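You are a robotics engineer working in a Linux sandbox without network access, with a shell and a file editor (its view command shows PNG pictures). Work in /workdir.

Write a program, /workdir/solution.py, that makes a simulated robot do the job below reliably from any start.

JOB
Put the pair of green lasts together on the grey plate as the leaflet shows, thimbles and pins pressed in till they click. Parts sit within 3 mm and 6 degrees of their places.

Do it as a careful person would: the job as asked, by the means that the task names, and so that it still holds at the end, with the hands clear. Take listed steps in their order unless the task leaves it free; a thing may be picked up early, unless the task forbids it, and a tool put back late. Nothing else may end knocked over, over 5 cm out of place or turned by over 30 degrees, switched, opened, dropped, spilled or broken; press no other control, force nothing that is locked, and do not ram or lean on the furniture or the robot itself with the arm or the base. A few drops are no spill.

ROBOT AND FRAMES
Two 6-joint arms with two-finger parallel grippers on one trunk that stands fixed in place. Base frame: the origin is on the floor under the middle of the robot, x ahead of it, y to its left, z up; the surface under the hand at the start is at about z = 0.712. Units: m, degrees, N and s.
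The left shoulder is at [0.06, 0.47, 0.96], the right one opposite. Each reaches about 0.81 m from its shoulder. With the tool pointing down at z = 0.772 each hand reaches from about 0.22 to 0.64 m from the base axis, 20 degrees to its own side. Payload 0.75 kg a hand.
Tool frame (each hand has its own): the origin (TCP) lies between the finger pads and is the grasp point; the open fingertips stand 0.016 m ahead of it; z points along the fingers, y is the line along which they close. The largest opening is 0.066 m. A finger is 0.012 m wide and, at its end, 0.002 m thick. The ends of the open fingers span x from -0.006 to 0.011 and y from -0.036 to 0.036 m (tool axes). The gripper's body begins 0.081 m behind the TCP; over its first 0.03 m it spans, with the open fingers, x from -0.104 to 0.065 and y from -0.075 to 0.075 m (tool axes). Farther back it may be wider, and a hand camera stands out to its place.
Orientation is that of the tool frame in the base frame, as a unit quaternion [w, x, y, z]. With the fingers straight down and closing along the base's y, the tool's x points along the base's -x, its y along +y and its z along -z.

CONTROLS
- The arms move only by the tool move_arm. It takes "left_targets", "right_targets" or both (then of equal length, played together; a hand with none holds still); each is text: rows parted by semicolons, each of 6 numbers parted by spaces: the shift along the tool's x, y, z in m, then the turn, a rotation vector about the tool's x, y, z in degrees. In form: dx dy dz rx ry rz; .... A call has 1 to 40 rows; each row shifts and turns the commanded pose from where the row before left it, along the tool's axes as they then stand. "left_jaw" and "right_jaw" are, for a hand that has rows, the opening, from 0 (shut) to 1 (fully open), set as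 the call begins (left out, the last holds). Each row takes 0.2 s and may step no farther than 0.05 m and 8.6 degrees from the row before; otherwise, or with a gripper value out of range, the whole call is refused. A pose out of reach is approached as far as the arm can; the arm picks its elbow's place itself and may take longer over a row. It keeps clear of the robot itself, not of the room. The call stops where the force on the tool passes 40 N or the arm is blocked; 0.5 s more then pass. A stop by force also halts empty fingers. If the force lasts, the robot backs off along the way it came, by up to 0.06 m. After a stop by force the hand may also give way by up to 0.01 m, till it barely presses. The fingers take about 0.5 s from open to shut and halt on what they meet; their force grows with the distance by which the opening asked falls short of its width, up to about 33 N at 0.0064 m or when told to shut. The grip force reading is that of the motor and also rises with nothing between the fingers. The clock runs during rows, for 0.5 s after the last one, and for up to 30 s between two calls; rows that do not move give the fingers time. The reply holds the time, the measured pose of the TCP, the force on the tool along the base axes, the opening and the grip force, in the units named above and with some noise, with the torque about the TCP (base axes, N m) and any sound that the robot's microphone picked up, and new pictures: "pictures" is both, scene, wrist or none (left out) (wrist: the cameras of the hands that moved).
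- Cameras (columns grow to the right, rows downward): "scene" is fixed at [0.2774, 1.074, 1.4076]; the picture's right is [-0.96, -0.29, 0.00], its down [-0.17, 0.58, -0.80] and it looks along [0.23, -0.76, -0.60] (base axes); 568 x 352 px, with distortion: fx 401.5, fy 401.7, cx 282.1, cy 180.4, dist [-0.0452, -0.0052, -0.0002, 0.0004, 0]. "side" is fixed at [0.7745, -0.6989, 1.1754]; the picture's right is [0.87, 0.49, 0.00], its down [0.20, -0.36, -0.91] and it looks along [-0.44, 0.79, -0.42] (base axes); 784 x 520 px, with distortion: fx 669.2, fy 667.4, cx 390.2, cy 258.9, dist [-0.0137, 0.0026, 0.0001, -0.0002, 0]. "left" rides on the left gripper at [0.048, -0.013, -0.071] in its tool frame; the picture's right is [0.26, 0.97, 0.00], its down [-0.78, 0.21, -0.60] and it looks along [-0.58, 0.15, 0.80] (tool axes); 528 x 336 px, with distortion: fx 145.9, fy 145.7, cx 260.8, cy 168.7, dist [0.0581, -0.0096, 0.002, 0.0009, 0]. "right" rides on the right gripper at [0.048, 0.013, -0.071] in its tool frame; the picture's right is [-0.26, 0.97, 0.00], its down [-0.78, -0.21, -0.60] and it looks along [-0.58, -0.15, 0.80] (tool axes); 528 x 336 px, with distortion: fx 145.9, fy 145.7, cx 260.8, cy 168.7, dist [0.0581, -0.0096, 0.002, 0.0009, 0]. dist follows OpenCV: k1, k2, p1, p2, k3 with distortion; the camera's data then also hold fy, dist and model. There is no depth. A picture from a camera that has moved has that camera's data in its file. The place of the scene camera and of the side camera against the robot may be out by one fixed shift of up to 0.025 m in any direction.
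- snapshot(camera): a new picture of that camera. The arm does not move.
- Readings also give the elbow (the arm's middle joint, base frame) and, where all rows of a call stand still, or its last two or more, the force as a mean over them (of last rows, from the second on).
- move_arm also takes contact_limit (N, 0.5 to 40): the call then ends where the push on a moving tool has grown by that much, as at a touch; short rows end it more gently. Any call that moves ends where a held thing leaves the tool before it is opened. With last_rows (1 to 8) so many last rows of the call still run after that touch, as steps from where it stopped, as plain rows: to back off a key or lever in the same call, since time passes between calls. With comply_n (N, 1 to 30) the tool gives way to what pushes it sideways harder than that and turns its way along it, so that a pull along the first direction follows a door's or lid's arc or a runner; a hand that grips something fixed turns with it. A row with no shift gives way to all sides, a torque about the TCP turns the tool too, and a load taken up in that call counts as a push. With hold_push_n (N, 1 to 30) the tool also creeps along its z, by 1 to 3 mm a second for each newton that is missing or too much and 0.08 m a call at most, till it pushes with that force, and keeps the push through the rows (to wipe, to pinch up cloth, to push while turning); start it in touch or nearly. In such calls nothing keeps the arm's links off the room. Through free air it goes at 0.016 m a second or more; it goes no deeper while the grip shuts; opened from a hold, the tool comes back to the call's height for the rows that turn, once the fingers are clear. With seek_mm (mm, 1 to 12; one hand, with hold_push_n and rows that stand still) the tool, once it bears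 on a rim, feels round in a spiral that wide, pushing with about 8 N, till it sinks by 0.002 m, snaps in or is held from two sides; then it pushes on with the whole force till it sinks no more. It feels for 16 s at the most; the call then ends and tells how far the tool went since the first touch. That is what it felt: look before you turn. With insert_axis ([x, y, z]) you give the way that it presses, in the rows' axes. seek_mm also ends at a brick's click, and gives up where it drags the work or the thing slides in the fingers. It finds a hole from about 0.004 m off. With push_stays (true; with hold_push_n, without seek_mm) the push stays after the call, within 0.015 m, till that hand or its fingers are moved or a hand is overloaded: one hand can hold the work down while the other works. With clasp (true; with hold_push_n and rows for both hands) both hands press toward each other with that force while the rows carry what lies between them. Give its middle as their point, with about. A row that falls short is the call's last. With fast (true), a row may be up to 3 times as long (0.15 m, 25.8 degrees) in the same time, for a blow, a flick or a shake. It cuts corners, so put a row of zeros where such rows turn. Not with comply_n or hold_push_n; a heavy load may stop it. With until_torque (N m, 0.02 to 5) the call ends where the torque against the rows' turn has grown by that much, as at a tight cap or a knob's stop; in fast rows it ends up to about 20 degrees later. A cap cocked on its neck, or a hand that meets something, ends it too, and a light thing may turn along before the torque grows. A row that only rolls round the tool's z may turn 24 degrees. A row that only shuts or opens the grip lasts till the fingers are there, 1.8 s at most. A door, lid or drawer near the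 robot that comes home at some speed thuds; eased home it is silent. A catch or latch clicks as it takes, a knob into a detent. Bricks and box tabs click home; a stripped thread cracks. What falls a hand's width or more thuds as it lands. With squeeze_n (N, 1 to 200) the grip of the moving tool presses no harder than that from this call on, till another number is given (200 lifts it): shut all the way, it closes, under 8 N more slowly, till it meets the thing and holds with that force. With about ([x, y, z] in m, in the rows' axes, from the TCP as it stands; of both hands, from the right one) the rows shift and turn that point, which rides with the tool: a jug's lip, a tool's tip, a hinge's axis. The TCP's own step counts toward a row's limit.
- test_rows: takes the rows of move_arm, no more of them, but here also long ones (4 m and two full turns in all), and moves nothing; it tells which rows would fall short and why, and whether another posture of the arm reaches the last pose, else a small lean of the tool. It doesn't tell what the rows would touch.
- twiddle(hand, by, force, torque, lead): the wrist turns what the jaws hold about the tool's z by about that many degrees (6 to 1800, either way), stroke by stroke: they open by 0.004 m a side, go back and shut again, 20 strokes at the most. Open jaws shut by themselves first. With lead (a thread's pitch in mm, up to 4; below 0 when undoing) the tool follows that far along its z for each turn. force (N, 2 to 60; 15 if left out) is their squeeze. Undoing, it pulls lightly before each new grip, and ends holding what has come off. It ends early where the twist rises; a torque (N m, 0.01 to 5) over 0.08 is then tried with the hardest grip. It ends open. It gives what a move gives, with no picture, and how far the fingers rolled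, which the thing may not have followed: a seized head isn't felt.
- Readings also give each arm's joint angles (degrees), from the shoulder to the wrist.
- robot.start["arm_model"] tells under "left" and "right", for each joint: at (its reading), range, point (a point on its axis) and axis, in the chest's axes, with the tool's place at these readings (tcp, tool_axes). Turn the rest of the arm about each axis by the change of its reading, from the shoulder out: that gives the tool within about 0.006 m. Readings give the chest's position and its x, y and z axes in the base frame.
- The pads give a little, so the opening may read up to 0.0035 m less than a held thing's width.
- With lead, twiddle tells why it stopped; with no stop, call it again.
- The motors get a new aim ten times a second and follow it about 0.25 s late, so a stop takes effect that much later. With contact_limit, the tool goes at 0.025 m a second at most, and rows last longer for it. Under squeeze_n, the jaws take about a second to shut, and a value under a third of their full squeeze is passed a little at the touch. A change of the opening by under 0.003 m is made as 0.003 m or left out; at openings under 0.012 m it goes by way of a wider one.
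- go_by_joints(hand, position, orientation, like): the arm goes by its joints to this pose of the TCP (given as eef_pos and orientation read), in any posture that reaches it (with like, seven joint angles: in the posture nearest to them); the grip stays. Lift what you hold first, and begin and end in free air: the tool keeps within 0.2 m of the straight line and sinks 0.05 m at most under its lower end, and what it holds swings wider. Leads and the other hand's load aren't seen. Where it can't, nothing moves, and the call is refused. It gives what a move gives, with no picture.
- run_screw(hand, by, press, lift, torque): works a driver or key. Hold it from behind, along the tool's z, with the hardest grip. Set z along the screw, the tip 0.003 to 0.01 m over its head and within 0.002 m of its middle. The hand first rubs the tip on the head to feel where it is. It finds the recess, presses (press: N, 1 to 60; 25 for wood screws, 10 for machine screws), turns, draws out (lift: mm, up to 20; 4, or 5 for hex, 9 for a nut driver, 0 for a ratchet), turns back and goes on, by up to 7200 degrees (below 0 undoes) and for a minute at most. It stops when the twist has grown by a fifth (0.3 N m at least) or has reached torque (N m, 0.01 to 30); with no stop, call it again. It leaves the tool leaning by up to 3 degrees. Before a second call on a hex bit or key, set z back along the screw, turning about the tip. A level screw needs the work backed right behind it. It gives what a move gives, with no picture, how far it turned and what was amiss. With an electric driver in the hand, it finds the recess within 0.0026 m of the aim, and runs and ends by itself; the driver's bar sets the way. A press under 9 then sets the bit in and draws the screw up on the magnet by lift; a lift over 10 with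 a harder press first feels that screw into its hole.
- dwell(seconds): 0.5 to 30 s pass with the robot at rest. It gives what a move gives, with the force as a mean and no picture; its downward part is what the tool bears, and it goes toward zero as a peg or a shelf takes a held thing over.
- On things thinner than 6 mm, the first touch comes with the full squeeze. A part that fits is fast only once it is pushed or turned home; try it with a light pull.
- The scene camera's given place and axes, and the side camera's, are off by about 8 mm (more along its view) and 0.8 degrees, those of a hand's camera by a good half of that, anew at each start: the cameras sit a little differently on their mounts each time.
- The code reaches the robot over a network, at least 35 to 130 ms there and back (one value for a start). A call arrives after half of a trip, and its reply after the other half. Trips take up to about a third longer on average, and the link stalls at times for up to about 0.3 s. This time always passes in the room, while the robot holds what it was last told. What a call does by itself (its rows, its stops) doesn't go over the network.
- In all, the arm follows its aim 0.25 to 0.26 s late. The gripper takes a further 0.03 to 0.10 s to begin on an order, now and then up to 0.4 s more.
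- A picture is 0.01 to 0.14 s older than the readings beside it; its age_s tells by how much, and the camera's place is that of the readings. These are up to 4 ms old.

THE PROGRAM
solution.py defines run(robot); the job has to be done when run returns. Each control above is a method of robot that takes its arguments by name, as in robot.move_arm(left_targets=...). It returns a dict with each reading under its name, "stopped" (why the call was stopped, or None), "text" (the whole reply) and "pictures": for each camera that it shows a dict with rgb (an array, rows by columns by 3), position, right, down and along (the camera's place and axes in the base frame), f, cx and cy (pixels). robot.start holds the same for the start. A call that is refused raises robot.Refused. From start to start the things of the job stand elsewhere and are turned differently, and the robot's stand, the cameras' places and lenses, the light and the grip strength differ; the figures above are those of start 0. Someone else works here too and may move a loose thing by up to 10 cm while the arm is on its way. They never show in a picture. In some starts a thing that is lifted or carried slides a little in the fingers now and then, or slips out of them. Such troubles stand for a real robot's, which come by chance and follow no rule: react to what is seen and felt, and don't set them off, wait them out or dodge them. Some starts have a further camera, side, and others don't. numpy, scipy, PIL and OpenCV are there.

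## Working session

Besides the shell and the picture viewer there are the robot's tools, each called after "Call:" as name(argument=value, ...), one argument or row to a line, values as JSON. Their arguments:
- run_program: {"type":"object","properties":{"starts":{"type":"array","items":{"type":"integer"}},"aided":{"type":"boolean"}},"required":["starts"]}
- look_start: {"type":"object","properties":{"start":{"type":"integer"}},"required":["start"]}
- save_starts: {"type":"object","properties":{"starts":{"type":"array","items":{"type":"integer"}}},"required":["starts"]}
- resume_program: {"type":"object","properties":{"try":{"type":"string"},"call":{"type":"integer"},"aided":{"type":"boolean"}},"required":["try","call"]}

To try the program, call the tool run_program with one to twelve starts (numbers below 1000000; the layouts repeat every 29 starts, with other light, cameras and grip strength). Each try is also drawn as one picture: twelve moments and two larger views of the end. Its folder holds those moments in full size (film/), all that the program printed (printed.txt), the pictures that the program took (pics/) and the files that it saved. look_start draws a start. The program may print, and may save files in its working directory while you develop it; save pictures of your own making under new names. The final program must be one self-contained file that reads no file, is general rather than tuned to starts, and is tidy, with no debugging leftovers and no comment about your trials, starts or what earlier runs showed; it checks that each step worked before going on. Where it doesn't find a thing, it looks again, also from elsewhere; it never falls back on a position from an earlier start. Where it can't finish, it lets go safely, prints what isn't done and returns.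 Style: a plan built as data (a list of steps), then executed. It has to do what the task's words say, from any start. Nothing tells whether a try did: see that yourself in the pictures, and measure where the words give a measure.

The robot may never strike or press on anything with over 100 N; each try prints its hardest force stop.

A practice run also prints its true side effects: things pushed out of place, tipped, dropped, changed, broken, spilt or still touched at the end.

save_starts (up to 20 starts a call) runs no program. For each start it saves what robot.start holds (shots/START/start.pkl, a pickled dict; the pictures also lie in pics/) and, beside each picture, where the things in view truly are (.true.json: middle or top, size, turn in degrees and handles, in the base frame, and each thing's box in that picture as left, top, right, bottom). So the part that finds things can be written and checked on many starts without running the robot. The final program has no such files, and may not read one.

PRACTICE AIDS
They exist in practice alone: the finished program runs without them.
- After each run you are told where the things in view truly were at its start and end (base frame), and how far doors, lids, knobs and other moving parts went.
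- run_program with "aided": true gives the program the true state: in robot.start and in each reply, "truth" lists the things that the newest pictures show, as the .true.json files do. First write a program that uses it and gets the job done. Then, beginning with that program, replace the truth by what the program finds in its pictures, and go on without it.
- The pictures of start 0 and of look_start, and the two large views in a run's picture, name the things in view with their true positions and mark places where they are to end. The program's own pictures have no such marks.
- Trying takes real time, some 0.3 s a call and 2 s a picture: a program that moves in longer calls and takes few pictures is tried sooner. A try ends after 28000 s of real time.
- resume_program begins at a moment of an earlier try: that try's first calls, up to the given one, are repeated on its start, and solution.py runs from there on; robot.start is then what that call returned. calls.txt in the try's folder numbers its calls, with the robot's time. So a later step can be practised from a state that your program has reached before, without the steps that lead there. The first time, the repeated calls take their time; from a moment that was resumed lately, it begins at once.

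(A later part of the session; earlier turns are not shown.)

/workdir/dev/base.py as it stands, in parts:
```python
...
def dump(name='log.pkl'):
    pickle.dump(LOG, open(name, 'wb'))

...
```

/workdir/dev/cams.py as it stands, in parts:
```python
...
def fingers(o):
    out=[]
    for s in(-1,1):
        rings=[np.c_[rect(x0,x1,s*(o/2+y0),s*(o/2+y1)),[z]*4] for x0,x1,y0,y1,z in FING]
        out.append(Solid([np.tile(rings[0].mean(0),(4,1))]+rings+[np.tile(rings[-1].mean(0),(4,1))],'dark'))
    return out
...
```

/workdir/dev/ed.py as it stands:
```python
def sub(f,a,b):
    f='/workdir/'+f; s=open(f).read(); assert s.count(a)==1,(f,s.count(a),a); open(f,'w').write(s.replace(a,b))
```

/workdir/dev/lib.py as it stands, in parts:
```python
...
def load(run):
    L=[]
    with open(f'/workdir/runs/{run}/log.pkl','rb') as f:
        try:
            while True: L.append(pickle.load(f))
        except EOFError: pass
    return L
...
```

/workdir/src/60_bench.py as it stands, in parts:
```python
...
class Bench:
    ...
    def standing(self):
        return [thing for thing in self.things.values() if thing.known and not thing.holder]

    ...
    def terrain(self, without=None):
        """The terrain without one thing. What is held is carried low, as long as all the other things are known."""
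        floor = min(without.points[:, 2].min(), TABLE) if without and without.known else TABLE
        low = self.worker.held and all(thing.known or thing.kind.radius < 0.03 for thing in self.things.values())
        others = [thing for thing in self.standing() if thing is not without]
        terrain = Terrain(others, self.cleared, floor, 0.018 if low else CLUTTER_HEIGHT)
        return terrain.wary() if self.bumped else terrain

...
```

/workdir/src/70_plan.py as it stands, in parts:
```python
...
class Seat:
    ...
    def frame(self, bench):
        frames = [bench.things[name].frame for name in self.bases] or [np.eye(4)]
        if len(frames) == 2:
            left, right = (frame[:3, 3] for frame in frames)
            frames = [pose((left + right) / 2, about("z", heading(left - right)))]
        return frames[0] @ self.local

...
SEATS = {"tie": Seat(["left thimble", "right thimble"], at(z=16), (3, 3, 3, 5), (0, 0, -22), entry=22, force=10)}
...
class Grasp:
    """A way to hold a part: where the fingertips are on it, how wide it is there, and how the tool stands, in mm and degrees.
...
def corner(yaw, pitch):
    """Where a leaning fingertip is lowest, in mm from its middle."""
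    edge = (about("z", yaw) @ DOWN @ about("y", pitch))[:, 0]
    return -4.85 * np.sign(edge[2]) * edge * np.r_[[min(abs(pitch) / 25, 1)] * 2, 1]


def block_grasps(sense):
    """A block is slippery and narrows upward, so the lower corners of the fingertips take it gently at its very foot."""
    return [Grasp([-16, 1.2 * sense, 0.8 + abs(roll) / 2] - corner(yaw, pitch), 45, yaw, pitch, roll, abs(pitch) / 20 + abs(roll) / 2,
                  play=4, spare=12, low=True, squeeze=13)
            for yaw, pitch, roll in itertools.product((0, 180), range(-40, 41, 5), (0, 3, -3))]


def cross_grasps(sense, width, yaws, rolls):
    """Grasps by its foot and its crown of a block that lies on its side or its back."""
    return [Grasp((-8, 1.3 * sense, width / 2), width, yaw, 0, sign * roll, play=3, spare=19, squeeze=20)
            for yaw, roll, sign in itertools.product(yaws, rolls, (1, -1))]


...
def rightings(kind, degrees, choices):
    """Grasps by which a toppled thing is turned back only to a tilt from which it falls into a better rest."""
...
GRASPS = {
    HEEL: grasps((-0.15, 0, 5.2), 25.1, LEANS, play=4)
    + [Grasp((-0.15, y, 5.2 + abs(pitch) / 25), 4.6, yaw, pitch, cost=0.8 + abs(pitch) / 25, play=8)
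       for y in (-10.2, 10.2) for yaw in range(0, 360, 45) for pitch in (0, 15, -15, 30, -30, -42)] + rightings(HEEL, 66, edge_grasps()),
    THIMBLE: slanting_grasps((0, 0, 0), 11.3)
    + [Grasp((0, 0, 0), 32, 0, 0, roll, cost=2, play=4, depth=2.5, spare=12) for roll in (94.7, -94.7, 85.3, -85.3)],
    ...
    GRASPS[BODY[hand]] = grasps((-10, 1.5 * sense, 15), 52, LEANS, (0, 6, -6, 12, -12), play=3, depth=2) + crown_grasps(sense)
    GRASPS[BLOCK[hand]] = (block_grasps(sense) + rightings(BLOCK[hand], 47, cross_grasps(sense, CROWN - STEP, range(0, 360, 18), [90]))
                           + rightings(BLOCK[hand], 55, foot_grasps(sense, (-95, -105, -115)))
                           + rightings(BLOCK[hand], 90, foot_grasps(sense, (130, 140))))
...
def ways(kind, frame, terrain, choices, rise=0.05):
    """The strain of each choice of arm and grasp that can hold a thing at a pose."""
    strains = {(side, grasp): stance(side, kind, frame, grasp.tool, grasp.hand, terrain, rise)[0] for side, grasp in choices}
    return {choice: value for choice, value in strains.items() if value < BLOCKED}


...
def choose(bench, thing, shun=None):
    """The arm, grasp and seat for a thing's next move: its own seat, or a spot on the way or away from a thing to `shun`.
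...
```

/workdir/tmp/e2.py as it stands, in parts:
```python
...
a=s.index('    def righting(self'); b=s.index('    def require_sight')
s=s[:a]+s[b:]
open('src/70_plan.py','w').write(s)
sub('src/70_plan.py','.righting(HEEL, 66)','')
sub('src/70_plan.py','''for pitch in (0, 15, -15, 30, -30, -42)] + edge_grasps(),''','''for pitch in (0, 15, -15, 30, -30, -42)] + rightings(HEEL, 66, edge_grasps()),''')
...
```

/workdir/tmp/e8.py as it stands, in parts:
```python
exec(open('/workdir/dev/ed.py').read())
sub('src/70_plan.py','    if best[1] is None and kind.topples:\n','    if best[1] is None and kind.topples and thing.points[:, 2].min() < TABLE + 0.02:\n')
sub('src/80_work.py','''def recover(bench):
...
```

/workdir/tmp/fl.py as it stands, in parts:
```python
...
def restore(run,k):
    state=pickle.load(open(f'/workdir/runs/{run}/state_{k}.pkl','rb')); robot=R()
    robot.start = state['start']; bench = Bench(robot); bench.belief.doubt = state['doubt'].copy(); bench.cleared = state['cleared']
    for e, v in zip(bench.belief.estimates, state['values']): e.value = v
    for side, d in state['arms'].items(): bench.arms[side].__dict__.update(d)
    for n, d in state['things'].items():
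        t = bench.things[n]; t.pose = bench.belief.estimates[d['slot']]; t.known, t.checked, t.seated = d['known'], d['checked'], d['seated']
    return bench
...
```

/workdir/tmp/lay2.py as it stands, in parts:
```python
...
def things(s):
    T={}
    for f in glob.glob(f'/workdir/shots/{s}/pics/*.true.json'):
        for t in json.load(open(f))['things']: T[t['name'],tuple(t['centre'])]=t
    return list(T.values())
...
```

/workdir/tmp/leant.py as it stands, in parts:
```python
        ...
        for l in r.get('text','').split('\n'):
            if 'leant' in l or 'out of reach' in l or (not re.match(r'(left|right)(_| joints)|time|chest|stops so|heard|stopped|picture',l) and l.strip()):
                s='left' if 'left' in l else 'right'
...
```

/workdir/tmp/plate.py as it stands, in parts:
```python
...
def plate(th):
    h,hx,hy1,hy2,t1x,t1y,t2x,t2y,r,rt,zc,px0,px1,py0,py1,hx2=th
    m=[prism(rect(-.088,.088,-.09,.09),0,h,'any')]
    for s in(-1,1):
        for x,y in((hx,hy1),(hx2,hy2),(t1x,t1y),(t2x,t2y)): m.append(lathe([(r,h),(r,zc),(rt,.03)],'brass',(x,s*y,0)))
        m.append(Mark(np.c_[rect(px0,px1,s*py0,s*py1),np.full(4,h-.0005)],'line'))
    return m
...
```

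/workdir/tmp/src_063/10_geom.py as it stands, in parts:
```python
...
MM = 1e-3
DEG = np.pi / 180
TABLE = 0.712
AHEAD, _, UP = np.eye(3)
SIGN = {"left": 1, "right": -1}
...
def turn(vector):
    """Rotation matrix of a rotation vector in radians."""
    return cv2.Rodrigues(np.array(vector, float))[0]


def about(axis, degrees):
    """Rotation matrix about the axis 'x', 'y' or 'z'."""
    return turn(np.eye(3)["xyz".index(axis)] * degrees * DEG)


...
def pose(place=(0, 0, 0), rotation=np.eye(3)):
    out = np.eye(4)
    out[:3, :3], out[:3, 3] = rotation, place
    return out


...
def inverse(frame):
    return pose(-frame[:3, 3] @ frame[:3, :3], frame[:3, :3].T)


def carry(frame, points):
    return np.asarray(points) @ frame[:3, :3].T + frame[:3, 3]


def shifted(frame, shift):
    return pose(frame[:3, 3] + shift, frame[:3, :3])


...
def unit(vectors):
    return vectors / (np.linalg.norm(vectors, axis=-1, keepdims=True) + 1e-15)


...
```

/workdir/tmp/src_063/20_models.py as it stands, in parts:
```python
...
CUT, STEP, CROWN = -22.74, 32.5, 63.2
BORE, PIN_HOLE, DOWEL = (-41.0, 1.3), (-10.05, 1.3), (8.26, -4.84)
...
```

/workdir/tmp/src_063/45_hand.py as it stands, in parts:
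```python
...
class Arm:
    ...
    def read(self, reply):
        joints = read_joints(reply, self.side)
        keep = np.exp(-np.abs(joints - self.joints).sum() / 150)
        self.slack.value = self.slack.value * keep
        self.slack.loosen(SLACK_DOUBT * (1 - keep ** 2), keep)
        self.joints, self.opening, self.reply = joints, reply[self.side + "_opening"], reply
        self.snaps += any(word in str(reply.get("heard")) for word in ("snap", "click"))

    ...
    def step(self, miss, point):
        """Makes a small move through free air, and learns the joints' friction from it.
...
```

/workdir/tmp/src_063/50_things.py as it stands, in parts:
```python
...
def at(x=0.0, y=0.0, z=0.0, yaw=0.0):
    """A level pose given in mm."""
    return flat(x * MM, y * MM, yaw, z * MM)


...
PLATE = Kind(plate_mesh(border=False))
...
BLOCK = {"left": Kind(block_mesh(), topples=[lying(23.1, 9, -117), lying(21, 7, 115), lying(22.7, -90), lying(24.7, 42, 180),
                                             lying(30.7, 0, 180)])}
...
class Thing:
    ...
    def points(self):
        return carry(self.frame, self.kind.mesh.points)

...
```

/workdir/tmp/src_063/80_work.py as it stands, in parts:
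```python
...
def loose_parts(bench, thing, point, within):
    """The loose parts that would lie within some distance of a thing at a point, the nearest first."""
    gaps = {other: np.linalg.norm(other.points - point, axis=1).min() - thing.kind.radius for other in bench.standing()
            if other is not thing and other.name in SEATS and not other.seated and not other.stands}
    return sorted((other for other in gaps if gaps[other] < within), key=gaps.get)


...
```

```bash
cd /workdir && cat > tmp/wa2.py <<'EOF'
__name__='x'
exec(open('/workdir/tmp/fl.py').read())
def note(*a): pass
def say(*a): pass
V=[(-16,3,12),(-16,0,6),(-16,3,6),(-9,0,12),(-9,3,12),(-9,3,8),(-2,0,12),(-2,3,9)]
def G(sense,x,lift,spare):
    return [Grasp([x, 1.2 * sense, 0.8 + lift + abs(roll) / 2] - corner(yaw, pitch), 45, yaw, pitch, roll, abs(pitch) / 20 + abs(roll) / 2,
                  play=4, spare=spare, low=True, squeeze=13) for yaw, pitch, roll in itertools.product((0, 180), range(-40, 41, 10), (0,))]
GG={(s,v):G(SIGN[s],*v) for s in SIGN for v in V}
rng=np.random.default_rng(int(sys.argv[1])); bad=0;n=0
for run in sorted(glob.glob('/workdir/runs/04[34]_*'))[int(sys.argv[1])%2::2]:
    side=['left','right'][rng.integers(2)]
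    try: b=restore(run.split('/')[-1],(11,12)[side=='right'])
    except FileNotFoundError: continue
    t=b.things[side+' block']; seat=SEATS[t.name].frame(b); ter=b.terrain(without=t)
    for k in range(8):
        while True:
            dx,dy,yaw=rng.uniform(2,12),rng.normal()*4,rng.normal()*15; a=rng.uniform(0,360); 
            foot=t.kind.mesh.points[abs(t.kind.mesh.points[:,2])<1e-4]
            dow=np.array([DOWEL[0],DOWEL[1]*SIGN[side],7])*MM
            for tilt in np.arange(0,30,0.5):
                f=pose(dow)@pose(np.zeros(3),turn(about('z',a)@AHEAD*tilt*DEG))@pose(-dow*[1,1,0])@at(dx,dy,0,yaw)
                if carry(f,foot)[:,2].min()<0: break
            if carry(f,t.kind.mesh.points)[:,0].min()>-0.025: break
        t.pose.value=seat@f; c=choose(b,t); n+=1; bad+=not c
        if not c:
            print(run[-3:],side[0],np.round([dx,dy,yaw,a,tilt]).astype(int),[len(ways(t.kind,t.frame,ter,list(itertools.product(SIGN,GG[side,v])))) for v in V],flush=True)
print(bad,n)
EOF
(python3 tmp/wa2.py 0 > tmp/wa0.txt 2>&1 &) ; timeout 500 python3 tmp/wa2.py 1 > tmp/wa1.txt 2>&1; sleep 8; cat tmp/wa1.txt tmp/wa0.txt
```

```text
201 l [ 12   0  32 224  14] [0, 0, 0, 0, 0, 0, 0, 9]
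207 r [  9   0 -17 176  20] [1, 0, 0, 4, 7, 8, 1, 8]
209 r [ 10   1 -32 225  18] [0, 0, 0, 0, 0, 0, 8, 6]
209 r [ 11   3  30 273  16] [0, 0, 0, 3, 3, 1, 7, 7]
209 r [  7   1 -25 350  14] [0, 0, 0, 0, 1, 2, 0, 15]
211 l [  6   4 -41  46  14] [0, 0, 0, 0, 0, 0, 3, 3]
211 l [  8   7  30 217  11] [0, 0, 0, 0, 7, 1, 15, 17]
213 l [  3   3 -11 216  10] [0, 0, 0, 6, 12, 6, 15, 11]
215 r [ 10   2 -26 347  14] [0, 0, 0, 0, 5, 3, 0, 12]
215 r [  8  12 -10 168  14] [1, 0, 1, 2, 4, 4, 4, 5]
219 r [  8  -4  15 272  16] [0, 0, 0, 7, 7, 6, 10, 11]
219 r [ 12   0 -25  21  10] [0, 0, 0, 12, 14, 13, 14, 15]
221 l [  7   0 -25 179  11] [0, 0, 0, 0, 0, 0, 3, 5]
223 r [  9   3 -18 196  14] [0, 0, 0, 2, 4, 3, 5, 6]
14 88
202 r [ 10   1 -18 316  12] [0, 0, 0, 0, 5, 5, 7, 7]
202 r [ 12   7 -20 342  19] [0, 0, 0, 0, 5, 4, 0, 5]
204 l [  7  -6   8 332  13] [0, 0, 0, 18, 18, 14, 18, 22]
204 l [  5  -4  13 335  13] [0, 0, 0, 5, 2, 0, 20, 24]
204 l [11 -3 21 24 19] [2, 0, 6, 17, 18, 18, 6, 16]
206 l [ 8 -9 18 52 13] [0, 0, 0, 4, 7, 6, 8, 8]
208 l [  7  -6  25 114  12] [0, 0, 0, 2, 4, 4, 5, 7]
208 l [ 12  -1 -22 310  17] [0, 0, 0, 4, 19, 15, 18, 18]
210 l [ 12  -4 -47 293  17] [0, 0, 0, 0, 0, 0, 0, 0]
212 l [ 10  -3  35 150  11] [0, 0, 0, 0, 0, 0, 6, 8]
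214 r [ 11  -5  21 253  16] [0, 0, 0, 6, 5, 6, 14, 14]
214 r [  6  -5 -22 336  12] [0, 0, 0, 10, 21, 19, 20, 24]
216 l [  9   0  25 324  16] [0, 0, 0, 0, 0, 0, 4, 4]
218 r [  8   4 -21  39  12] [0, 0, 0, 7, 8, 8, 9, 8]
218 r [ 11  -2  14 296  15] [0, 4, 3, 9, 9, 9, 16, 16]
220 r [  9  -5  14 354  10] [0, 0, 0, 2, 4, 4, 5, 5]
220 r [ 10  -6  21 250  16] [0, 0, 0, 3, 3, 3, 8, 6]
222 l [  8  -4  18 182  14] [0, 0, 0, 0, 14, 14, 0, 15]
222 l [ 10  -5 -29 198  12] [0, 0, 0, 8, 9, 9, 10, 10]
222 l [  8  -1  23 229  12] [0, 0, 0, 1, 4, 6, 12, 13]
20 96
```

```bash
cd /workdir && cat tmp/wn.py; cat > tmp/e1.py <<'EOF'
exec(open('/workdir/dev/ed.py').read())
sub('src/70_plan.py', '''def cross_grasps(sense, width, yaws, rolls):''', '''def forward_grasps(sense):
    """Grasps of a block that has come to rest askew on its body, with a rear corner too near the heel for the fingers."""
    return [Grasp([x, 1.7 * sense, z] - corner(yaw, pitch), 45, yaw, pitch, cost=8 + x / 5 + z / 3 + abs(pitch) / 20,
                  play=4, spare=10, low=True, squeeze=13)
            for x, z, yaw, pitch in itertools.product((-9, -2), (0.8, 3.5), (0, 180), range(-40, 41, 10))]


def cross_grasps(sense, width, yaws, rolls):''')
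sub('src/70_plan.py', '''    GRASPS[BLOCK[hand]] = (block_grasps(sense) + rightings(BLOCK[hand], 47, cross_grasps(sense, CROWN - STEP, range(0, 360, 18), [90]))
''', '''    GRASPS[BLOCK[hand]] = (block_grasps(sense) + forward_grasps(sense)
                           + rightings(BLOCK[hand], 47, cross_grasps(sense, CROWN - STEP, range(0, 360, 18), [90]))
''')
EOF
(timeout 560 python3 tmp/wn.py 0 > tmp/n0a.txt 2>&1 &); timeout 560 python3 tmp/wn.py 1 > tmp/n1a.txt 2>&1; sleep 5; wc -l tmp/n0a.txt tmp/n1a.txt; head -3 tmp/n0a.txt
```

```text
__name__='x'
exec(open('/workdir/tmp/fl.py').read())
def note(*a): pass
def say(*a): pass
W=Terrain.wary; seen=set(); runs=[]
for run in sorted(glob.glob('/workdir/runs/0[345]*/state_1.pkl'),reverse=True):
    run=run.split('/')[-2]; s=int(run.split('start')[1])%29
    if s not in seen and run[:3] in ('043','044','034','050','045','046','047','035','036','037','038','039','040','041','042'): seen.add(s); runs.append(run)
for run in runs[int(sys.argv[1])::2]:
    b=restore(run,1); out=[]
    for n in [n for a,n in PLAN if a is fit]:
        t=b.things[n]
        if t.known:
            res=[]; f0=t.pose.value
            for w in (W,lambda s:s):
                Terrain.wary=w; t.pose.value=f0; r=[]
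                for k in range(3):
                    c=choose(b,t); r.append(round(float(t.cost),1))
                    if not c or c[2].bases: break
                    t.pose.value=c[2].local
                res.append(r)
                if r[0]<4 and len(r)==1: break
            if len(res)>1: out.append(f'{n} {res}')
        t.put(SEATS[n].frame(b),spread(1,1)); t.seated=True
    print(run[-3:],*out,flush=True)
  14 tmp/n0a.txt
  14 tmp/n1a.txt
  28 total
247 left thimble [[4.4, 1.3], [4.4, 1.3]] right block [[3.4, 0.8], [3.4, 0.8]]
223
221
```

```bash
cd /workdir && python3 tmp/e1.py && ( (timeout 560 python3 tmp/wn.py 0 > tmp/n0b.txt 2>&1 &); timeout 560 python3 tmp/wn.py 1 > tmp/n1b.txt 2>&1; sleep 15; diff tmp/n0a.txt tmp/n0b.txt; diff tmp/n1a.txt tmp/n1b.txt; echo same?; (python3 tmp/wa.py 0 > tmp/wa0.txt 2>&1 &) ; timeout 300 python3 tmp/wa.py 1 > tmp/wa1.txt 2>&1; sleep 10; cat tmp/wa?.txt | awk '/NONE|False|cost [4-9]|cost [0-9][0-9]/' )
```

```text
same?
202 r [  3  -3   5 222  14] r w45 cost 4.6 seat True  1s
202 r [  6  -3 -14 247  16] r w45 cost 5.2 seat True  2s
204 r [  4   8  27 300  16] r w45 cost 6.3 seat False  6s
208 r [ 11   3 -33 226  18] r w45 cost 7.1 seat False  6s
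208 r [  6   7 -20 342  18] r w45 cost 7.2 seat False  8s
208 r [  7   0  30 191  19] r w45 cost 6.9 seat False  8s
210 l [ 10  -2 -16 256  18] l w45 cost 6.4 seat False  6s
210 l [ 11   2  19 334  18] l w45 cost 6.7 seat False  6s
210 l [ 12  -1  24 353  16] l w45 cost 8.3 seat False  5s
212 l [  5  -4  13 335  13] l w45 cost 7.5 seat False  6s
212 l [  2   2 -34  10  18] l w45 cost 8.1 seat False  5s
203 r [ 12   0  32 224  22] l w45 cost 8.8 seat False  6s
207 r [  4   4 -16 310  11] r w45 cost 6.9 seat False  7s
209 l [  8   3 -25  54  13] l w45 cost 6.8 seat False  6s
211 l [  4  -5  13 297  14] l w45 cost 6.7 seat False  7s
213 l [  9  -3  13 228  12] l w45 cost 6.4 seat False  7s
215 r [  8   6 -23 131  14] l w45 cost 6.8 seat False  2s
215 r [  6  10 -15  73  12] l w45 cost 7.1 seat False  3s
221 r [  3   9 -14 141  15] r w45 cost 6.4 seat False  6s
223 l [  6   3  10 356  22] l w45 cost 5.0 seat False  2s
```

```bash
cd /workdir && for f in runs/0[3-6]*/printed.txt; do grep -h -E "left the tool|left the fingers" $f | sed -E 's/:.*//' | sort -u ; done | sed -E 's/(left|right) //' | sort | uniq -c | sort -rn | head -20; ls runs | cut -c1-3 | uniq -c | tail -32 | tr '\n' ' '; grep -l "tie.*left the tool" runs/*/printed.txt; cat dev/m5.py
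```

```text
     19 To fit the block
      9 To fit the body
      5 To fit the thimble
      4 To fit the heel plate
      1 To tuck the heel plate
      1 To ready the block
      1 033      12 034       1 035      12 036       1 037       1 038      12 039      12 040       1 041       1 042      12 043      12 044       1 045       1 046       1 047      12 048      12 049       2 050       1 051       1 052       1 053      12 054       1 055       1 056       1 057      12 058      12 059       1 060       1 061       6 062      12 063      12 064 def ready(bench, thing, attempt):
    locate(bench, thing, attempt); note("located", bench.worker, thing)
    c = choose(bench, thing)
    if c and c[2].bases: return True
    move(bench, thing, attempt); return False
def drop(bench, thing, attempt):
    if attempt and not ready(bench, thing, attempt): return False
    arm, grasp, seat = choose(bench, thing); a, g = thing.middle, seat.frame(bench)[:3, 3]
    pick(bench, arm, thing, grasp); ter = bench.terrain()
    for k in range(3000):
        p = a + (g - a) * RNG.random() + RNG.normal(size=3) * 0.02; p[2] = TABLE + 0.02
        if ter.beyond[tuple(ter.cells(p))] > 0 or p[0] < bench.plate.middle[0] - 0.07: continue
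        tool = pose(p, attitude(RNG.random() * 360, RNG.random() * 85, RNG.random() * 360))
        if angle((tool @ thing.pose.value)[:3, 2], UP) < TILT[thing.name.split()[-1]] - k / 60: continue
        if angle((tool @ thing.pose.value)[:3, 2], UP) > TILT[thing.name.split()[-1]] + 30: continue
        tool = shifted(tool, UP * ter.climb(carry(tool, arm.bulk())))
        if joints_for(arm.side, tool, 6) is not None and not overhung(carry(tool, arm.bulk())): break
    bench.travel(arm, tool); arm.grip(WIDEST); note("DROPPED", arm, thing); open_hand(bench, arm); recover(bench)
    return True
TILT = {'block': 70, 'plate': 60, 'body': 25, 'thimble': 20, 'pin': 0, 'tie': 0}
def run(robot):
    global RNG
    robot = Recorder(robot); t0 = time.time(); RNG = np.random.default_rng(int(abs(robot.start['left_eef_pos'][0]) * 1e4))
    try:
        b = Bench(robot); work(b, PLAN[:1])
        for what in CYCLE:
            name = what if what == 'tie' else RNG.choice(['left', 'right']) + ' ' + what
            if robot.n > 800: break
            n0 = robot.n; say(f'######## {name}')
            ok = carry_out(b, ready, name) and carry_out(b, drop, name) and carry_out(b, ready, name)
            say(f'RESULT {name} {ok} {robot.n - n0} calls', True)
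            if not ok: break
        recover(b)
    except Exception:
        say(traceback.format_exc(), True)
CYCLE = ['block', 'block', 'heel plate', 'block', 'heel plate', 'block', 'block', 'heel plate', 'block', 'block']
ATTEMPTS, PATIENCE = 7, 2
```

```bash
cd /workdir && cat > tmp/ws.py <<'EOF'
__name__='x'
exec(open('/workdir/tmp/fl.py').read())
def note(*a): pass
def say(*a): pass
from scipy.ndimage import map_coordinates
def dense(mesh,n,rng):
    F=mesh.points[mesh.faces[mesh.solid]]; F=np.concatenate([F[:,[0,k,k+1]] for k in range(1,F.shape[1]-1)])
    A=np.linalg.norm(np.cross(F[:,1]-F[:,0],F[:,2]-F[:,0]),axis=1); i=rng.choice(len(F),n,p=A/A.sum()); w=rng.dirichlet([1,1,1],n)
    return np.r_[(F[i]*w[:,:,None]).sum(1),mesh.points]
def hmap(b,t,rng):
    H=np.full((900,1800),TABLE)
    for u in b.standing():
        if u is t: continue
        P=carry(u.frame,dense(u.kind.mesh,250000 if u.kind is PLATE else 100000,rng)); c=np.round((P[:,:2]-[0,-0.9])/MM).astype(int)
        np.maximum.at(H,(c[:,0],c[:,1]),P[:,2])
    return cv2.morphologyEx(H,cv2.MORPH_CLOSE,np.ones((3,3)))
def settle(H,P,com,f,rng,mu=0.3):
    def rest(f):
        Q=carry(f,P); c=np.round((Q[:,:2]-[0,-0.9])/MM).astype(int); return shifted(f,UP*(H[c[:,0],c[:,1]]-Q[:,2]).max())
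    f=rest(f); idle=0
    while idle<500:
        c=carry(f,com); s=10**rng.uniform(-0.7,0.3); R=turn(rng.normal(size=3)*5*DEG*s); d=np.r_[rng.normal(size=2)*1.5*MM*s,0]
        g=rest(pose(c+d)@pose(np.zeros(3),R)@pose(-c)@f); idle+=1
        if carry(g,com)[2]<c[2]-0.05*MM*s: f=g; idle=0
    return f
def chainplan(b,t):
    r=[]; t.hemmed=0
    for k in range(6):
        t0=time.time(); c=choose(b,t); u=t
        if not c:
            N=loose_parts(b,t,t.middle,0.04)
            if not N: return r+['FAIL']
            u=N[t.hemmed%len(N)]; t.hemmed+=1; c=choose(b,u,t)
            if not c: r.append('stuck '+u.name); continue
        arm,gr,seat=c; tool=u.frame@gr.tool
        r.append(f"{'ROOM ' if u is not t else ''}w{gr.width/MM:.0f}{'SHOVE' if gr.opening==0 else ''}")
        if seat is SEATS[t.name]: return r
        u.pose.value=seat.local@inverse(seat.tilt)
    return r+['LOOP']
rng=np.random.default_rng(int(sys.argv[1])); what=sys.argv[2]; step={'block':(11,12),'body':(5,6),'heel plate':(1,3),'thimble':(7,9)}[what]; cases=[]
for run in sorted(glob.glob('/workdir/runs/04[34]_*'))[int(sys.argv[1])%2::2]:
    side=['left','right'][rng.integers(2)]; k=step[side=='right']
    try: b=restore(run.split('/')[-1],k)
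    except FileNotFoundError: continue
    t=b.things[side+' '+what]; g=SEATS[t.name].frame(b); H=hmap(b,t,rng); P=dense(t.kind.mesh,700,rng); com=P[:700].mean(0)
    for rep in range(3):
        f=shifted(g,np.r_[rng.normal(size=2)*[0.015,0.022],0])@pose(np.zeros(3),turn(rng.normal(size=3)*20*DEG)); f=settle(H,P,com,f,rng)
        keep={u:u.pose.value for u in b.things.values()}
        t.pose.value=f; rel=inverse(b.plate.frame)@f; plan=chainplan(b,t); cases.append((run.split('/')[-1],k,t.name,f,plan))
        print(len(cases)-1,run[-3:],side[0],np.round(carry(rel,com)/MM).astype(int),'x',np.round(rel[:3,0],1),'z',np.round(rel[:3,2],1),'|'.join(plan),flush=True)
        for u,v in keep.items(): u.pose.value=v
        pickle.dump(cases,open(f'/workdir/tmp/cases_{what[:4]}{sys.argv[1]}.pkl','wb'))
EOF
(timeout 560 python3 tmp/ws.py 0 block > tmp/wa0.txt 2>&1 &) ; timeout 560 python3 tmp/ws.py 1 block > tmp/wa1.txt 2>&1; sleep 10; cat tmp/wa0.txt tmp/wa1.txt | tr -s ' '
```

```text
0 200 r [ 8 -112 18] x [ 0.7 -0.3 -0.6] z [-0.7 -0.2 -0.7] w35|w45|w45
1 200 r [-15 -1 27] x [ 1. 0.1 -0.1] z [-0.1 0.9 -0.4] FAIL
2 200 r [ 25 -111 15] x [ 1. -0.2 -0. ] z [-0. -0.2 1. ] w45|w45
3 202 r [ 29 -115 11] x [-0.1 -1. -0. ] z [ 0. -0. 1.] w45|w45
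4 202 r [ 4 -1 30] x [1. 0.2 0. ] z [-0.2 1. -0.2] FAIL
5 202 r [ 71 -119 11] x [ 1. 0. -0.] z [0. 0. 1.] w0|w45
6 204 r [ -38 -113 15] x [ 0.6 -0.8 -0.1] z [-0.1 -0.2 1. ] w45
7 204 r [18 -4 32] x [1. 0.2 0. ] z [-0.2 1. -0. ] FAIL
8 204 r [ 1 -27 56] x [ 1. -0. -0.] z [0. 0.1 1. ] w45|w45
9 206 r [ -14 -126 10] x [ 1. 0.1 -0. ] z [0. 0. 1.] w45
10 206 r [ -9 -116 10] x [ 1. -0. -0.] z [ 0. -0. 1.] w0|w45
11 206 r [ 24 -119 10] x [ 1. -0. -0.] z [ 0. -0. 1.] w0|w45
12 208 r [ 12 -119 10] x [ 0.9 0.4 -0. ] z [0. 0. 1.] w45
13 208 r [ 6 -40 53] x [1. 0.1 0. ] z [-0. 0. 1.] w45
14 208 r [-3 -1 29] x [ 1. 0.1 -0. ] z [-0.1 1. -0.3] FAIL
15 210 r [-12 -2 30] x [ 1. 0.1 -0. ] z [-0.1 1. -0.2] FAIL
16 210 r [ 8 -120 10] x [ 0.2 -1. 0. ] z [0. 0. 1.] w45
17 210 r [-37 -2 29] x [ 1. 0.1 -0. ] z [-0.1 0.9 -0.3] FAIL
18 212 l [ 3 7 47] x [0. 0.8 0.6] z [-0. -0.6 0.8] w45|w45
19 212 l [-7 -1 36] x [ 0.9 -0.4 -0.3] z [-0.1 -0.7 0.7] FAIL
20 212 l [ 3 3 30] x [ 1. -0.1 -0. ] z [-0.1 -1. -0.2] FAIL
21 214 l [23 4 37] x [ 1. -0.1 -0.3] z [ 0.1 -0.8 0.6] FAIL
22 214 l [-20 109 14] x [ 1. 0.2 -0. ] z [-0. 0.2 1. ] w45|w45
23 214 l [ 52 118 9] x [ 1. -0. 0.] z [-0. -0. 1.] w0|w45
24 216 r [ 29 -123 10] x [ 1. -0.2 -0. ] z [ 0. -0. 1.] w0|w45
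25 216 r [49 -6 36] x [ 0.1 -0.8 0.6] z [0.3 0.6 0.8] FAIL
26 216 r [24 0 36] x [ 1. 0.2 -0.2] z [0.1 0.7 0.7] FAIL
27 218 l [-11 114 18] x [ 0.7 0.1 -0.7] z [-0.7 -0. -0.7] w45|w45|w45
28 218 l [ -1 111 15] x [ 0.8 0.6 -0.1] z [-0.1 0.2 1. ] w45|w45
29 218 l [14 43 55] x [ 0.8 0.6 -0. ] z [0. 0. 1.] w45|w45
30 220 l [17 3 38] x [ 0.9 -0.2 -0.3] z [ 0.1 -0.8 0.6] FAIL
31 220 l [-15 112 18] x [ 0.8 0.3 -0.5] z [-0.6 0.4 -0.7] w35|w45|w45
32 220 l [ 6 5 32] x [ 1. -0.2 0. ] z [-0.2 -1. -0.1] FAIL
33 222 r [ 2 -121 10] x [1. 0.2 0. ] z [-0. 0. 1.] w0|w45
34 222 r [ 5 -3 32] x [1. 0.2 0. ] z [-0.2 1. -0.1] FAIL
35 222 r [ 6 -115 10] x [ 1. 0.1 -0. ] z [-0. 0. 1.] w0|w45
0 201 l [ -2 118 10] x [ 1. -0.3 -0. ] z [0. 0. 1.] w0|w45
1 201 l [-30 119 10] x [ 1. 0.3 -0. ] z [0. 0. 1.] w0|w45
2 201 l [12 38 55] x [ 1. 0.2 -0. ] z [0. 0. 1.] w45
3 203 r [ 1 -32 54] x [ 1. 0. -0.] z [0. 0. 1.] w45|w45
4 203 r [ 13 -32 54] x [ 0.9 0.4 -0. ] z [-0. 0. 1.] w45
5 203 r [ 2 -43 54] x [-0.1 -1. 0. ] z [0. 0. 1.] FAIL
6 205 r [ 13 -48 55] x [ 0.9 -0.5 0. ] z [-0. 0. 1.] w45
7 205 r [ 1 -115 10] x [ 1. 0.1 -0. ] z [0. 0. 1.] w0|w45
8 205 r [ -13 -116 10] x [1. 0.2 0. ] z [-0. 0. 1.] w0|w45
9 207 l [28 6 38] x [ 1. -0.1 -0.2] z [ 0.1 -0.9 0.5] FAIL
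10 207 l [ 28 120 14] x [ 0.2 -1. 0.2] z [-0. 0.2 1. ] w45
11 207 l [-32 116 10] x [ 1. 0.1 -0. ] z [0. 0. 1.] w0|w45
12 209 l [ 6 117 9] x [ 1. -0. 0.] z [-0. -0. 1.] w0|w45
13 209 l [ 4 44 54] x [ 1. -0.1 0. ] z [-0. 0. 1.] w45
14 209 l [ 38 110 15] x [ 1. 0.1 -0. ] z [-0. 0.2 1. ] w45|w45
15 211 l [ 29 114 9] x [ 1. 0. -0.] z [ 0. -0. 1.] w0|w45
16 211 l [ 21 121 9] x [ 0.9 0.5 -0. ] z [ 0. -0. 1.] w0|w45
17 211 l [ 32 120 9] x [ 1. 0. -0.] z [0. 0. 1.] w0|w45
18 213 r [28 -3 36] x [ 1. 0. -0.2] z [0.1 0.7 0.7] FAIL
19 213 r [ -5 -121 10] x [ 1. -0. -0.] z [0. 0. 1.] w0|w45
20 213 r [ 8 -54 54] x [ 1. 0. -0.] z [0. 0. 1.] w45
21 215 r [ 4 -3 31] x [ 1. 0.1 -0. ] z [-0.1 1. -0.2] FAIL
22 215 r [ 22 -121 10] x [ 1. -0.2 -0. ] z [0. 0. 1.] w0|w45
23 215 r [ 14 -102 16] x [ 1. 0. -0.] z [ 0. -0.3 1. ] w0|w45
24 219 r [ 14 -112 16] x [ 1. -0.1 -0. ] z [-0. -0.2 1. ] w45|w45
25 219 r [ 3 -45 55] x [1. 0.1 0. ] z [-0. 0. 1.] w45|w45
26 219 r [ -3 -105 17] x [ 1. -0.1 0. ] z [-0. -0.3 1. ] w0|w45
27 221 l [-45 85 32] x [0. 0. 1.] z [-0.2 1. -0. ] w45|w45
28 221 l [ 24 118 10] x [ 1. -0.1 0. ] z [-0. 0. 1.] w0|w45
29 221 l [10 4 31] x [ 1. -0.2 0. ] z [-0.2 -1. -0.1] FAIL
30 223 r [ 17 -31 55] x [ 1. -0.2 0. ] z [-0. 0. 1.] w45|w45
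31 223 r [ 7 -35 60] x [1. 0.1 0.2] z [-0.2 0. 1. ] w45
32 223 r [27 -3 36] x [ 1. 0.1 -0.2] z [-0. 0.8 0.5] FAIL
```

```bash
cd /workdir && sed -n 1,75p src/20_models.py | cut -c1-170 | grep -n -i -A7 "def plate_mesh\|^POSTS\|^PLATE_TOP\|^CUT" | head -40; cat > tmp/t.py <<'EOF'
__name__='x'
exec(open('/workdir/tmp/fl.py').read())
C=pickle.load(open('tmp/cases_bloc0.pkl','rb'))
ims=[]
for i in (1,4,7,21,25,30):
    run,k,name,f,plan=C[i]; b=restore(run,k); t=b.things[name]; t.pose.value=f
    im=np.full((560,400,3),255,np.uint8); inv=inverse(b.plate.frame)
    for view in (0,1):
        F=[]
        for u in b.standing():
            if np.linalg.norm(u.middle-b.plate.middle)>0.1: continue
            P=carry(inv,u.points)/MM
            for face in u.kind.mesh.faces:
                Q=P[face]; n=unit(np.cross(Q[2]-Q[0],Q[-1]-Q[1])+1e-9); sh=0.55+0.45*abs(n@unit(np.array([-.4,.3,.8])))
                col=np.array((60,60,230) if u is t else (150,150,150) if u is b.plate else (80,200,80))*sh
                F.append((Q[:,2].mean()-100*(u is b.plate and Q[:,2].max()<11) if view==0 else -Q[:,0].mean()+1000*(u is t), np.c_[200-Q[:,1]*2,200-Q[:,0]*2] if view==0 else np.c_[200-Q[:,1]*2,555-Q[:,2]*2],col))
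        for d,q,col in sorted(F,key=lambda a:a[0]): cv2.fillConvexPoly(im,q.astype(np.int32),col.tolist())
    ims.append(im)
cv2.imwrite('tmp/g.png',np.vstack([np.hstack(ims[:3]),np.hstack(ims[3:])]))
EOF
python3 tmp/t.py
```

```text
17:CUT, STEP, CROWN = -22.74, 32.5, 63.2
18-BORE, PIN_HOLE, DOWEL = (-41.0, 1.3), (-10.05, 1.3), (8.26, -4.84)
19:PLATE_TOP, POCKET_FLOOR, RACK_HOLES = 12.26, 9.6, (-66.6, -22.2, 22.2, 66.6)
20-PEGS = [(-69.87, 25.03), (-69.87, 61.42), (72.7, 18.5), (70.04, 56.1)]
21-# Sections of a finger: depth along the tool, its extent in x, and its extent in y beyond the jaw.
22-FINGER_SECTIONS = np.array([(-68, -31, 31, 8.0, 54), (-57, -29, 30, 7.3, 50), (-50, -24.6, 22.9, 6.61, 27),
23-                            (-12, -10.94, 14.71, 2.84, 14.26), (16.45, -0.77, 8.92, 0.15, 2.12)])
24-
25-
26-def last_section(z, back, front, *terms):
--
73:def plate_mesh(border):
74-    """The plate; its border serves to find it, but is too like its shadow to measure by."""
75-    pegs = joined([lathe([(3.89, PLATE_TOP), (3.89, 25.94), (2.09, 30)], "brass", at, 10) for at in PEGS])
```

View /workdir/tmp/g.png

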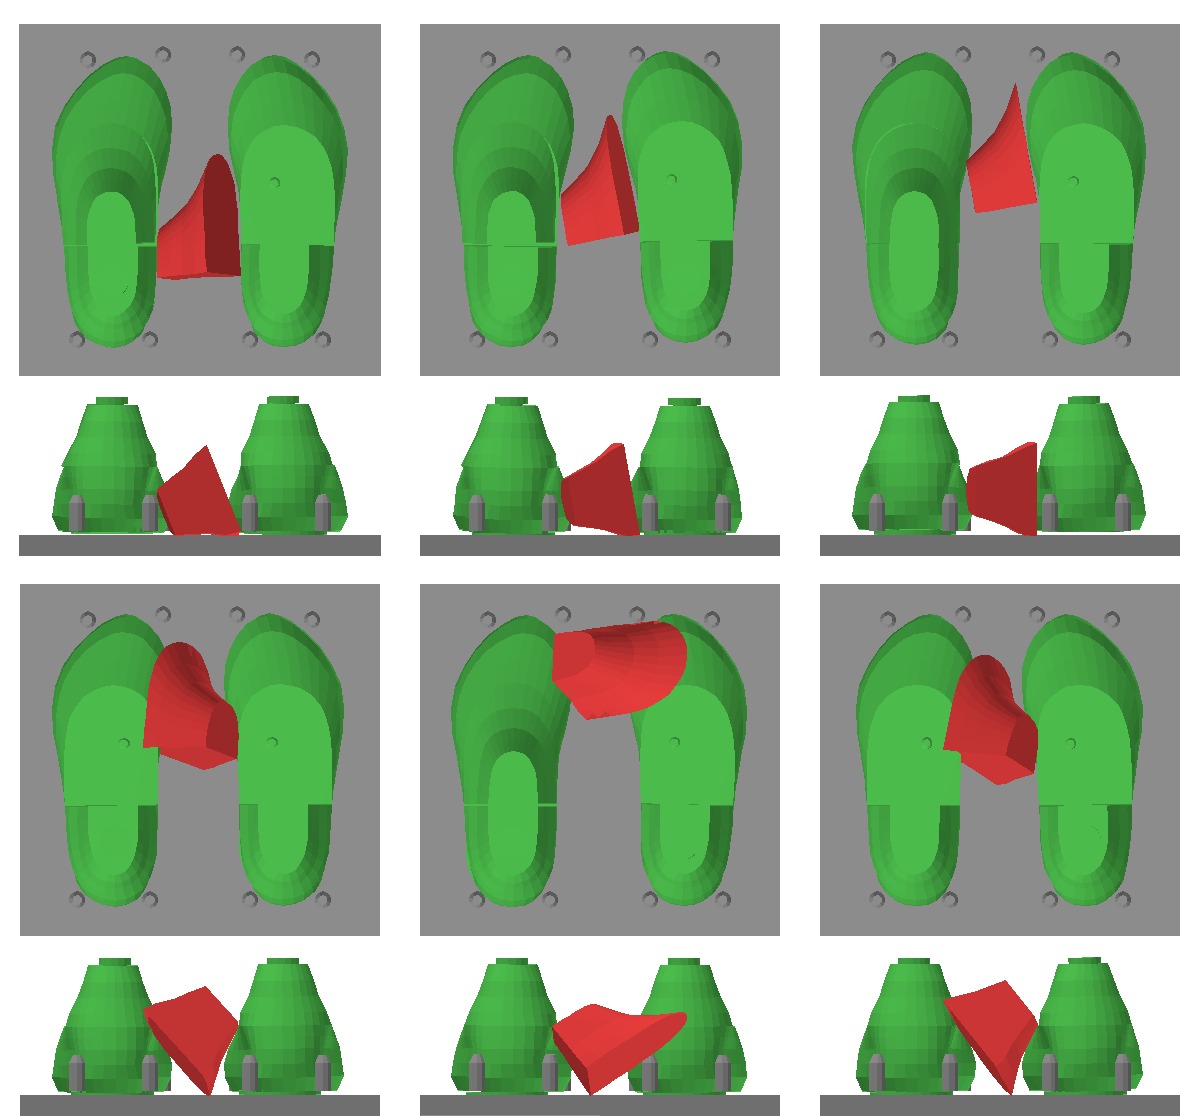

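```bash
cd /workdir && sed -n '/^def scan/,$p' src/65_survey.py | grep -v '^\s*\(note\|say\|save\)('; grep -n "^def \|^    def " src/60_bench.py src/65_survey.py | cut -c1-120 | head -50
```

```text
def scan(bench, views, thing, rest, low, high, apart=22 * MM):
    """Scored guesses at where a thing rests within a stretch of the bench, and the views without its neighbours."""
    kind, small = thing.kind, thing.kind.radius < 0.035
    foot, terrain = TABLE + carry(rest, kind.mesh.points)[:, 2].min(), bench.terrain(without=thing)
    neighbours = [other.points for other in bench.standing() if other is not thing and other.points[:, 2].min() > foot - 8 * MM]
    views = [view.without(neighbours) for view in views]
    guesses = Chart(views, low, high, 1.5 * MM if small else 3 * MM).candidates(kind.mesh, rest, 100, apart)
    guesses = [(score, guess) for score, guess in guesses
               if abs(terrain.height(carry(guess, kind.middle)) - foot) < 5 * MM and not buried(thing, guess, terrain)]
    return views, guesses[:4 if kind in GREEN else 30 + 4 * len(bench.duds)]


def identify(bench, views, thing, rests, low, high):
    """Puts a thing where it most likely rests within a stretch of the bench, or leaves it unknown."""
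    thing.known, thing.checked, found = False, False, []
    for rest in rests:
        masked, guesses = scan(bench, views, thing, rest, low, high)
        fresh = [pair for pair in guesses if all(np.linalg.norm(pair[1][:3, 3] - dud) > 0.015 for dud, _ in bench.duds)]
        found.append(likeliest(masked, thing.kind, fresh, thing.leeway))
    mark, frame = max(found, key=lambda pair: pair[0])
    if mark > DOUBTFUL:
        thing.put(frame, loose_doubt(2, 4))


def find_pin(bench, views, pin):
    """Puts a pin in whichever hole of the rack shows one that is not spoken for."""
    rack, pin.known = bench.things["rack"], False
    holes = [rack.frame @ at(x) @ PIN.stands for x in RACK_HOLES] * rack.known
    others = [thing.frame[:3, 3] for thing in bench.standing() if thing.kind is PIN]
    found = [appraise(views, PIN, hole) for hole in holes if all(np.linalg.norm(hole[:3, 3] - o) > 0.015 for o in others)]
    mark, frame = max(found + [(0.5, None)], key=lambda pair: pair[0])
    if frame is not None:
        pin.put(frame, spread([1.5, 1.5, 0.3], 1.5))


def seek(bench, views, thing, low, high):
    """Searches a stretch of the bench for a thing, and for what it stands on."""
    if thing.kind is PIN:
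        find_pin(bench, views, thing)
        if thing.known or not thing.fallen:
            return
    if thing.kind is TIE:
        bench.things["rest"].known = False
        identify(bench, views, thing, [TIE.stands], low, high)
        if thing.known:
            bench.things["rest"].put(thing.frame @ inverse(TIE.stands), loose_doubt(1, 1))
    else:
        identify(bench, views, thing, thing.rests, low, high)


def stretch(bench, side=None):
    """The corners of the part of the bench where the parts lie, or of one side of it."""
    x, y = bench.plate.frame[:2, 3]
    return (x - 0.17, y - 0.53 * (side != "left")), (x + 0.17, y + 0.36 * (side != "right"))


def survey(bench, plate, attempt):
    """Calibrates both arms on the plate and finds the parts; the tall ones must be known before any is moved."""
    views = []
    for arm in bench.arms.values():
        arm.go_home()
    for arm in bench.arms.values():
        find_fingers(bench, arm)
        find_plate(bench, arm)
        views_of(bench, arm, plate.middle, CALIBRATION_VIEWS)
        views += sweep(bench, arm)
    plate.pose.observe(plate.frame, spread(0.02, 0.01))
    bench.clear(plate)
    parts = sorted((thing for thing in bench.things.values() if thing.kind not in (PLATE, REST)),
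                   key=lambda thing: (thing.kind.grey, -thing.kind.radius))
    for thing in parts:
        seek(bench, views, thing, *stretch(bench, thing.side if thing.kind in GREEN else None))
        if thing.known and not thing.kind.grey:
            bench.clear(thing)
    for thing in parts:
        if not thing.checked and thing.kind is not RACK and attempt < 2 - thing.kind.grey:
            locate(bench, thing, attempt)
    for kind in (HEEL, THIMBLE, PIN):
        left, right = (thing for thing in bench.things.values() if thing.kind is kind)
        if left.known and right.known and left.middle[1] < right.middle[1]:
            left.pose, right.pose = right.pose, left.pose
            left.checked, right.checked = right.checked, left.checked
    return True


def pallor(view, point):
    """How much paler a small spot is than the green around it."""
    spots = np.array([NORMAL_DRAWS[:80, :3] * 2.5, unit(NORMAL_DRAWS[:80, :3] * [1, 1, 0]) * 9]) * [MM, MM, 0]
    colours = view.sample(cv2.GaussianBlur(view.rgb, (0, 0), 0.7), view.pixels(point + spots))
    inner, outer = colours[..., 0] / (colours[..., 1] + 25)
    return np.percentile(inner, 90) - np.median(outer)


def mistaken(views, kind, frame, other):
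    """Whether a sighting is really one of another thing: of a twin, or for a block, of a body whose dowel is still bare."""
    if kind in BLOCK.values() and other.kind in BODY.values():
        dowel = carry(other.frame, np.array([DOWEL[0], DOWEL[1] * SIGN[other.side], STEP + 4]) * MM)
        upon = (np.abs(carry(inverse(other.frame) @ frame, kind.middle)[:2]) < [0.07, 0.03]).all()
        return upon and np.mean([pallor(view, dowel) for view in views]) > 0.09
    return other.kind is kind and np.linalg.norm((frame - other.frame)[:3, 3]) < 0.01


def inspect(bench, thing):
    """Looks at a resting thing closely from two sides, or four if in doubt. Returns its mark and its pose."""
    thing.pose.value = thing.kind.levelled(thing.frame)
    kind, middle, doubt, thing.checked, views = thing.kind, thing.middle, thing.leeway, False, []
    judge = strict_mark if kind.grey and middle[2] < TABLE + 0.03 else plain_mark
    for ways in (CLOSE_VIEWS, FURTHER_VIEWS):
        views += views_of(bench, bench.nearest(middle), middle, [(0.11 + kind.radius, *way) for way in ways])
        screened, guesses = [bench.around(view, thing) for view in views], [thing.frame]
        mark, frame = likeliest(screened, kind, [(0, thing.frame)], doubt, judge)
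        if mark < SURE:
            corners = middle[:2] + np.array([[-1], [1]]) * (0.03 + kind.radius)
            for rest in thing.fallen and thing.rests or [centred(thing.frame)]:
                guesses += [guess for _, guess in scan(bench, views, thing, rest, *corners, 7 * MM)[1][:6]]
            mark, frame = likeliest(screened, kind, [(0, guess) for guess in guesses], doubt, judge)
        if not UNLIKELY < mark < SURE:
            break
    others = [other for other in bench.standing() if other.seated and other is not thing]
    if mark and (buried(thing, frame, bench.terrain(without=thing)) or any(mistaken(views, kind, frame, other) for other in others)):
        mark = 0
    return mark - 0.04 * thing.fallen, frame


def inspections(bench, thing):
    """Inspects the places where a thing may be: where it was, around there, and then all over the bench."""
    was, bench.duds = thing.middle if thing.known else None, [dud for dud in bench.duds if dud[1] < UNLIKELY]
    if thing.known:
        yield inspect(bench, thing)
    for nearby in (True, False)[was is None:]:
        corners = stretch(bench)
        if nearby:
            arm, spot = bench.nearest(was), np.r_[was[:2], TABLE]
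            views = sum((views_of(bench, arm, spot + [0, dy, 0], [(0.2, 90 * np.sign(dy))]) for dy in (-0.07, 0, 0.07)), [])
            corners = np.clip(np.clip(was[:2], *corners) + [[-0.14], [0.14]], *corners)
        else:
            views = sum((sweep(bench, arm, ahead) for arm in bench.arms.values() for ahead in (-0.06, 0.06)), [])
        if thing.kind is PIN:
            seek(bench, views, bench.things["rack"], *corners)
        for _ in range(2 if nearby else 5):
            seek(bench, views, thing, *corners)
            if not thing.known:
                break
            place, sighting = thing.frame[:3, 3], inspect(bench, thing)
            bench.duds.append((place, sighting[0]))
            yield sighting


def locate(bench, thing, attempt):
    """Makes sure where a loose thing is. A doubtful sighting counts only if there is no better one anywhere."""
    best = (DOUBTFUL - 0.006 * attempt, None)
    for sighting in inspections(bench, thing):
        best = max(best, sighting, key=lambda pair: pair[0])
        if best[0] > LIKELY:
            break
    mark, frame = best
    thing.known = thing.checked = frame is not None
    require(thing.known, f"the {thing.name} is not in sight")
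    thing.put(frame, loose_doubt(2, 3) + spread([0, 0, 1], [2, 2, 0]) * thing.fallen)
    bench.duds = []
    if mark > LIKELY:
        bench.clear(thing)
src/60_bench.py:5:def attitude(toward, lean, yaw):
src/60_bench.py:10:def route(arm, tool, bulk, terrain):
src/60_bench.py:15:    def column(angles):
src/60_bench.py:34:def vantage(arm, target, distance, rotation, terrain):
src/60_bench.py:46:    def __init__(self, robot):
src/60_bench.py:57:    def standing(self):
src/60_bench.py:60:    def nearest(self, point):
src/60_bench.py:63:    def other(self, arm):
src/60_bench.py:66:    def clear(self, thing):
src/60_bench.py:70:    def terrain(self, without=None):
src/60_bench.py:78:    def drive(self, arm, tool, opening=None, descend=True):
src/60_bench.py:87:    def park(self, arm):
src/60_bench.py:92:    def travel(self, arm, tool, opening=None, descend=True):
src/60_bench.py:98:    def assist(self, arm, target):
src/60_bench.py:121:    def viewpoint(self, arm, target, distance, yaw=None, lean=0, aside=0):
src/60_bench.py:132:    def aim_at(self, arm, target, distance, yaw=0, lean=0, aside=0):
src/60_bench.py:139:    def photograph(self, arm):
src/60_bench.py:149:    def look(self, arm, target=None, leeway=None):
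src/60_bench.py:160:    def sight_fingers(self, view, arm):
src/60_bench.py:171:    def around(self, view, thing):
src/60_bench.py:183:    def sight(self, view, arm, thing, hints=(), leeway=None):
src/65_survey.py:14:def find_fingers(bench, arm):
src/65_survey.py:21:def find_plate(bench, arm):
src/65_survey.py:43:def views_of(bench, arm, target, ways):
src/65_survey.py:48:def sweep(bench, arm, ahead=0.0):
src/65_survey.py:59:def tinge(view, kind, frame):
src/65_survey.py:65:def plain_mark(view, kind, fit):
src/65_survey.py:69:def strict_mark(view, kind, fit):
src/65_survey.py:77:def appraise(views, kind, guess, doubt=loose_doubt(3, 10), judge=plain_mark):
src/65_survey.py:91:def likeliest(views, kind, guesses, doubt=loose_doubt(3, 10), judge=plain_mark):
src/65_survey.py:98:def buried(thing, frame, terrain):
src/65_survey.py:103:def scan(bench, views, thing, rest, low, high, apart=22 * MM):
src/65_survey.py:115:def identify(bench, views, thing, rests, low, high):
src/65_survey.py:127:def find_pin(bench, views, pin):
src/65_survey.py:138:def seek(bench, views, thing, low, high):
src/65_survey.py:153:def stretch(bench, side=None):
src/65_survey.py:159:def survey(bench, plate, attempt):
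src/65_survey.py:188:def pallor(view, point):
src/65_survey.py:196:def mistaken(views, kind, frame, other):
src/65_survey.py:205:def inspect(bench, thing):
src/65_survey.py:228:def inspections(bench, thing):
src/65_survey.py:252:def locate(bench, thing, attempt):
```

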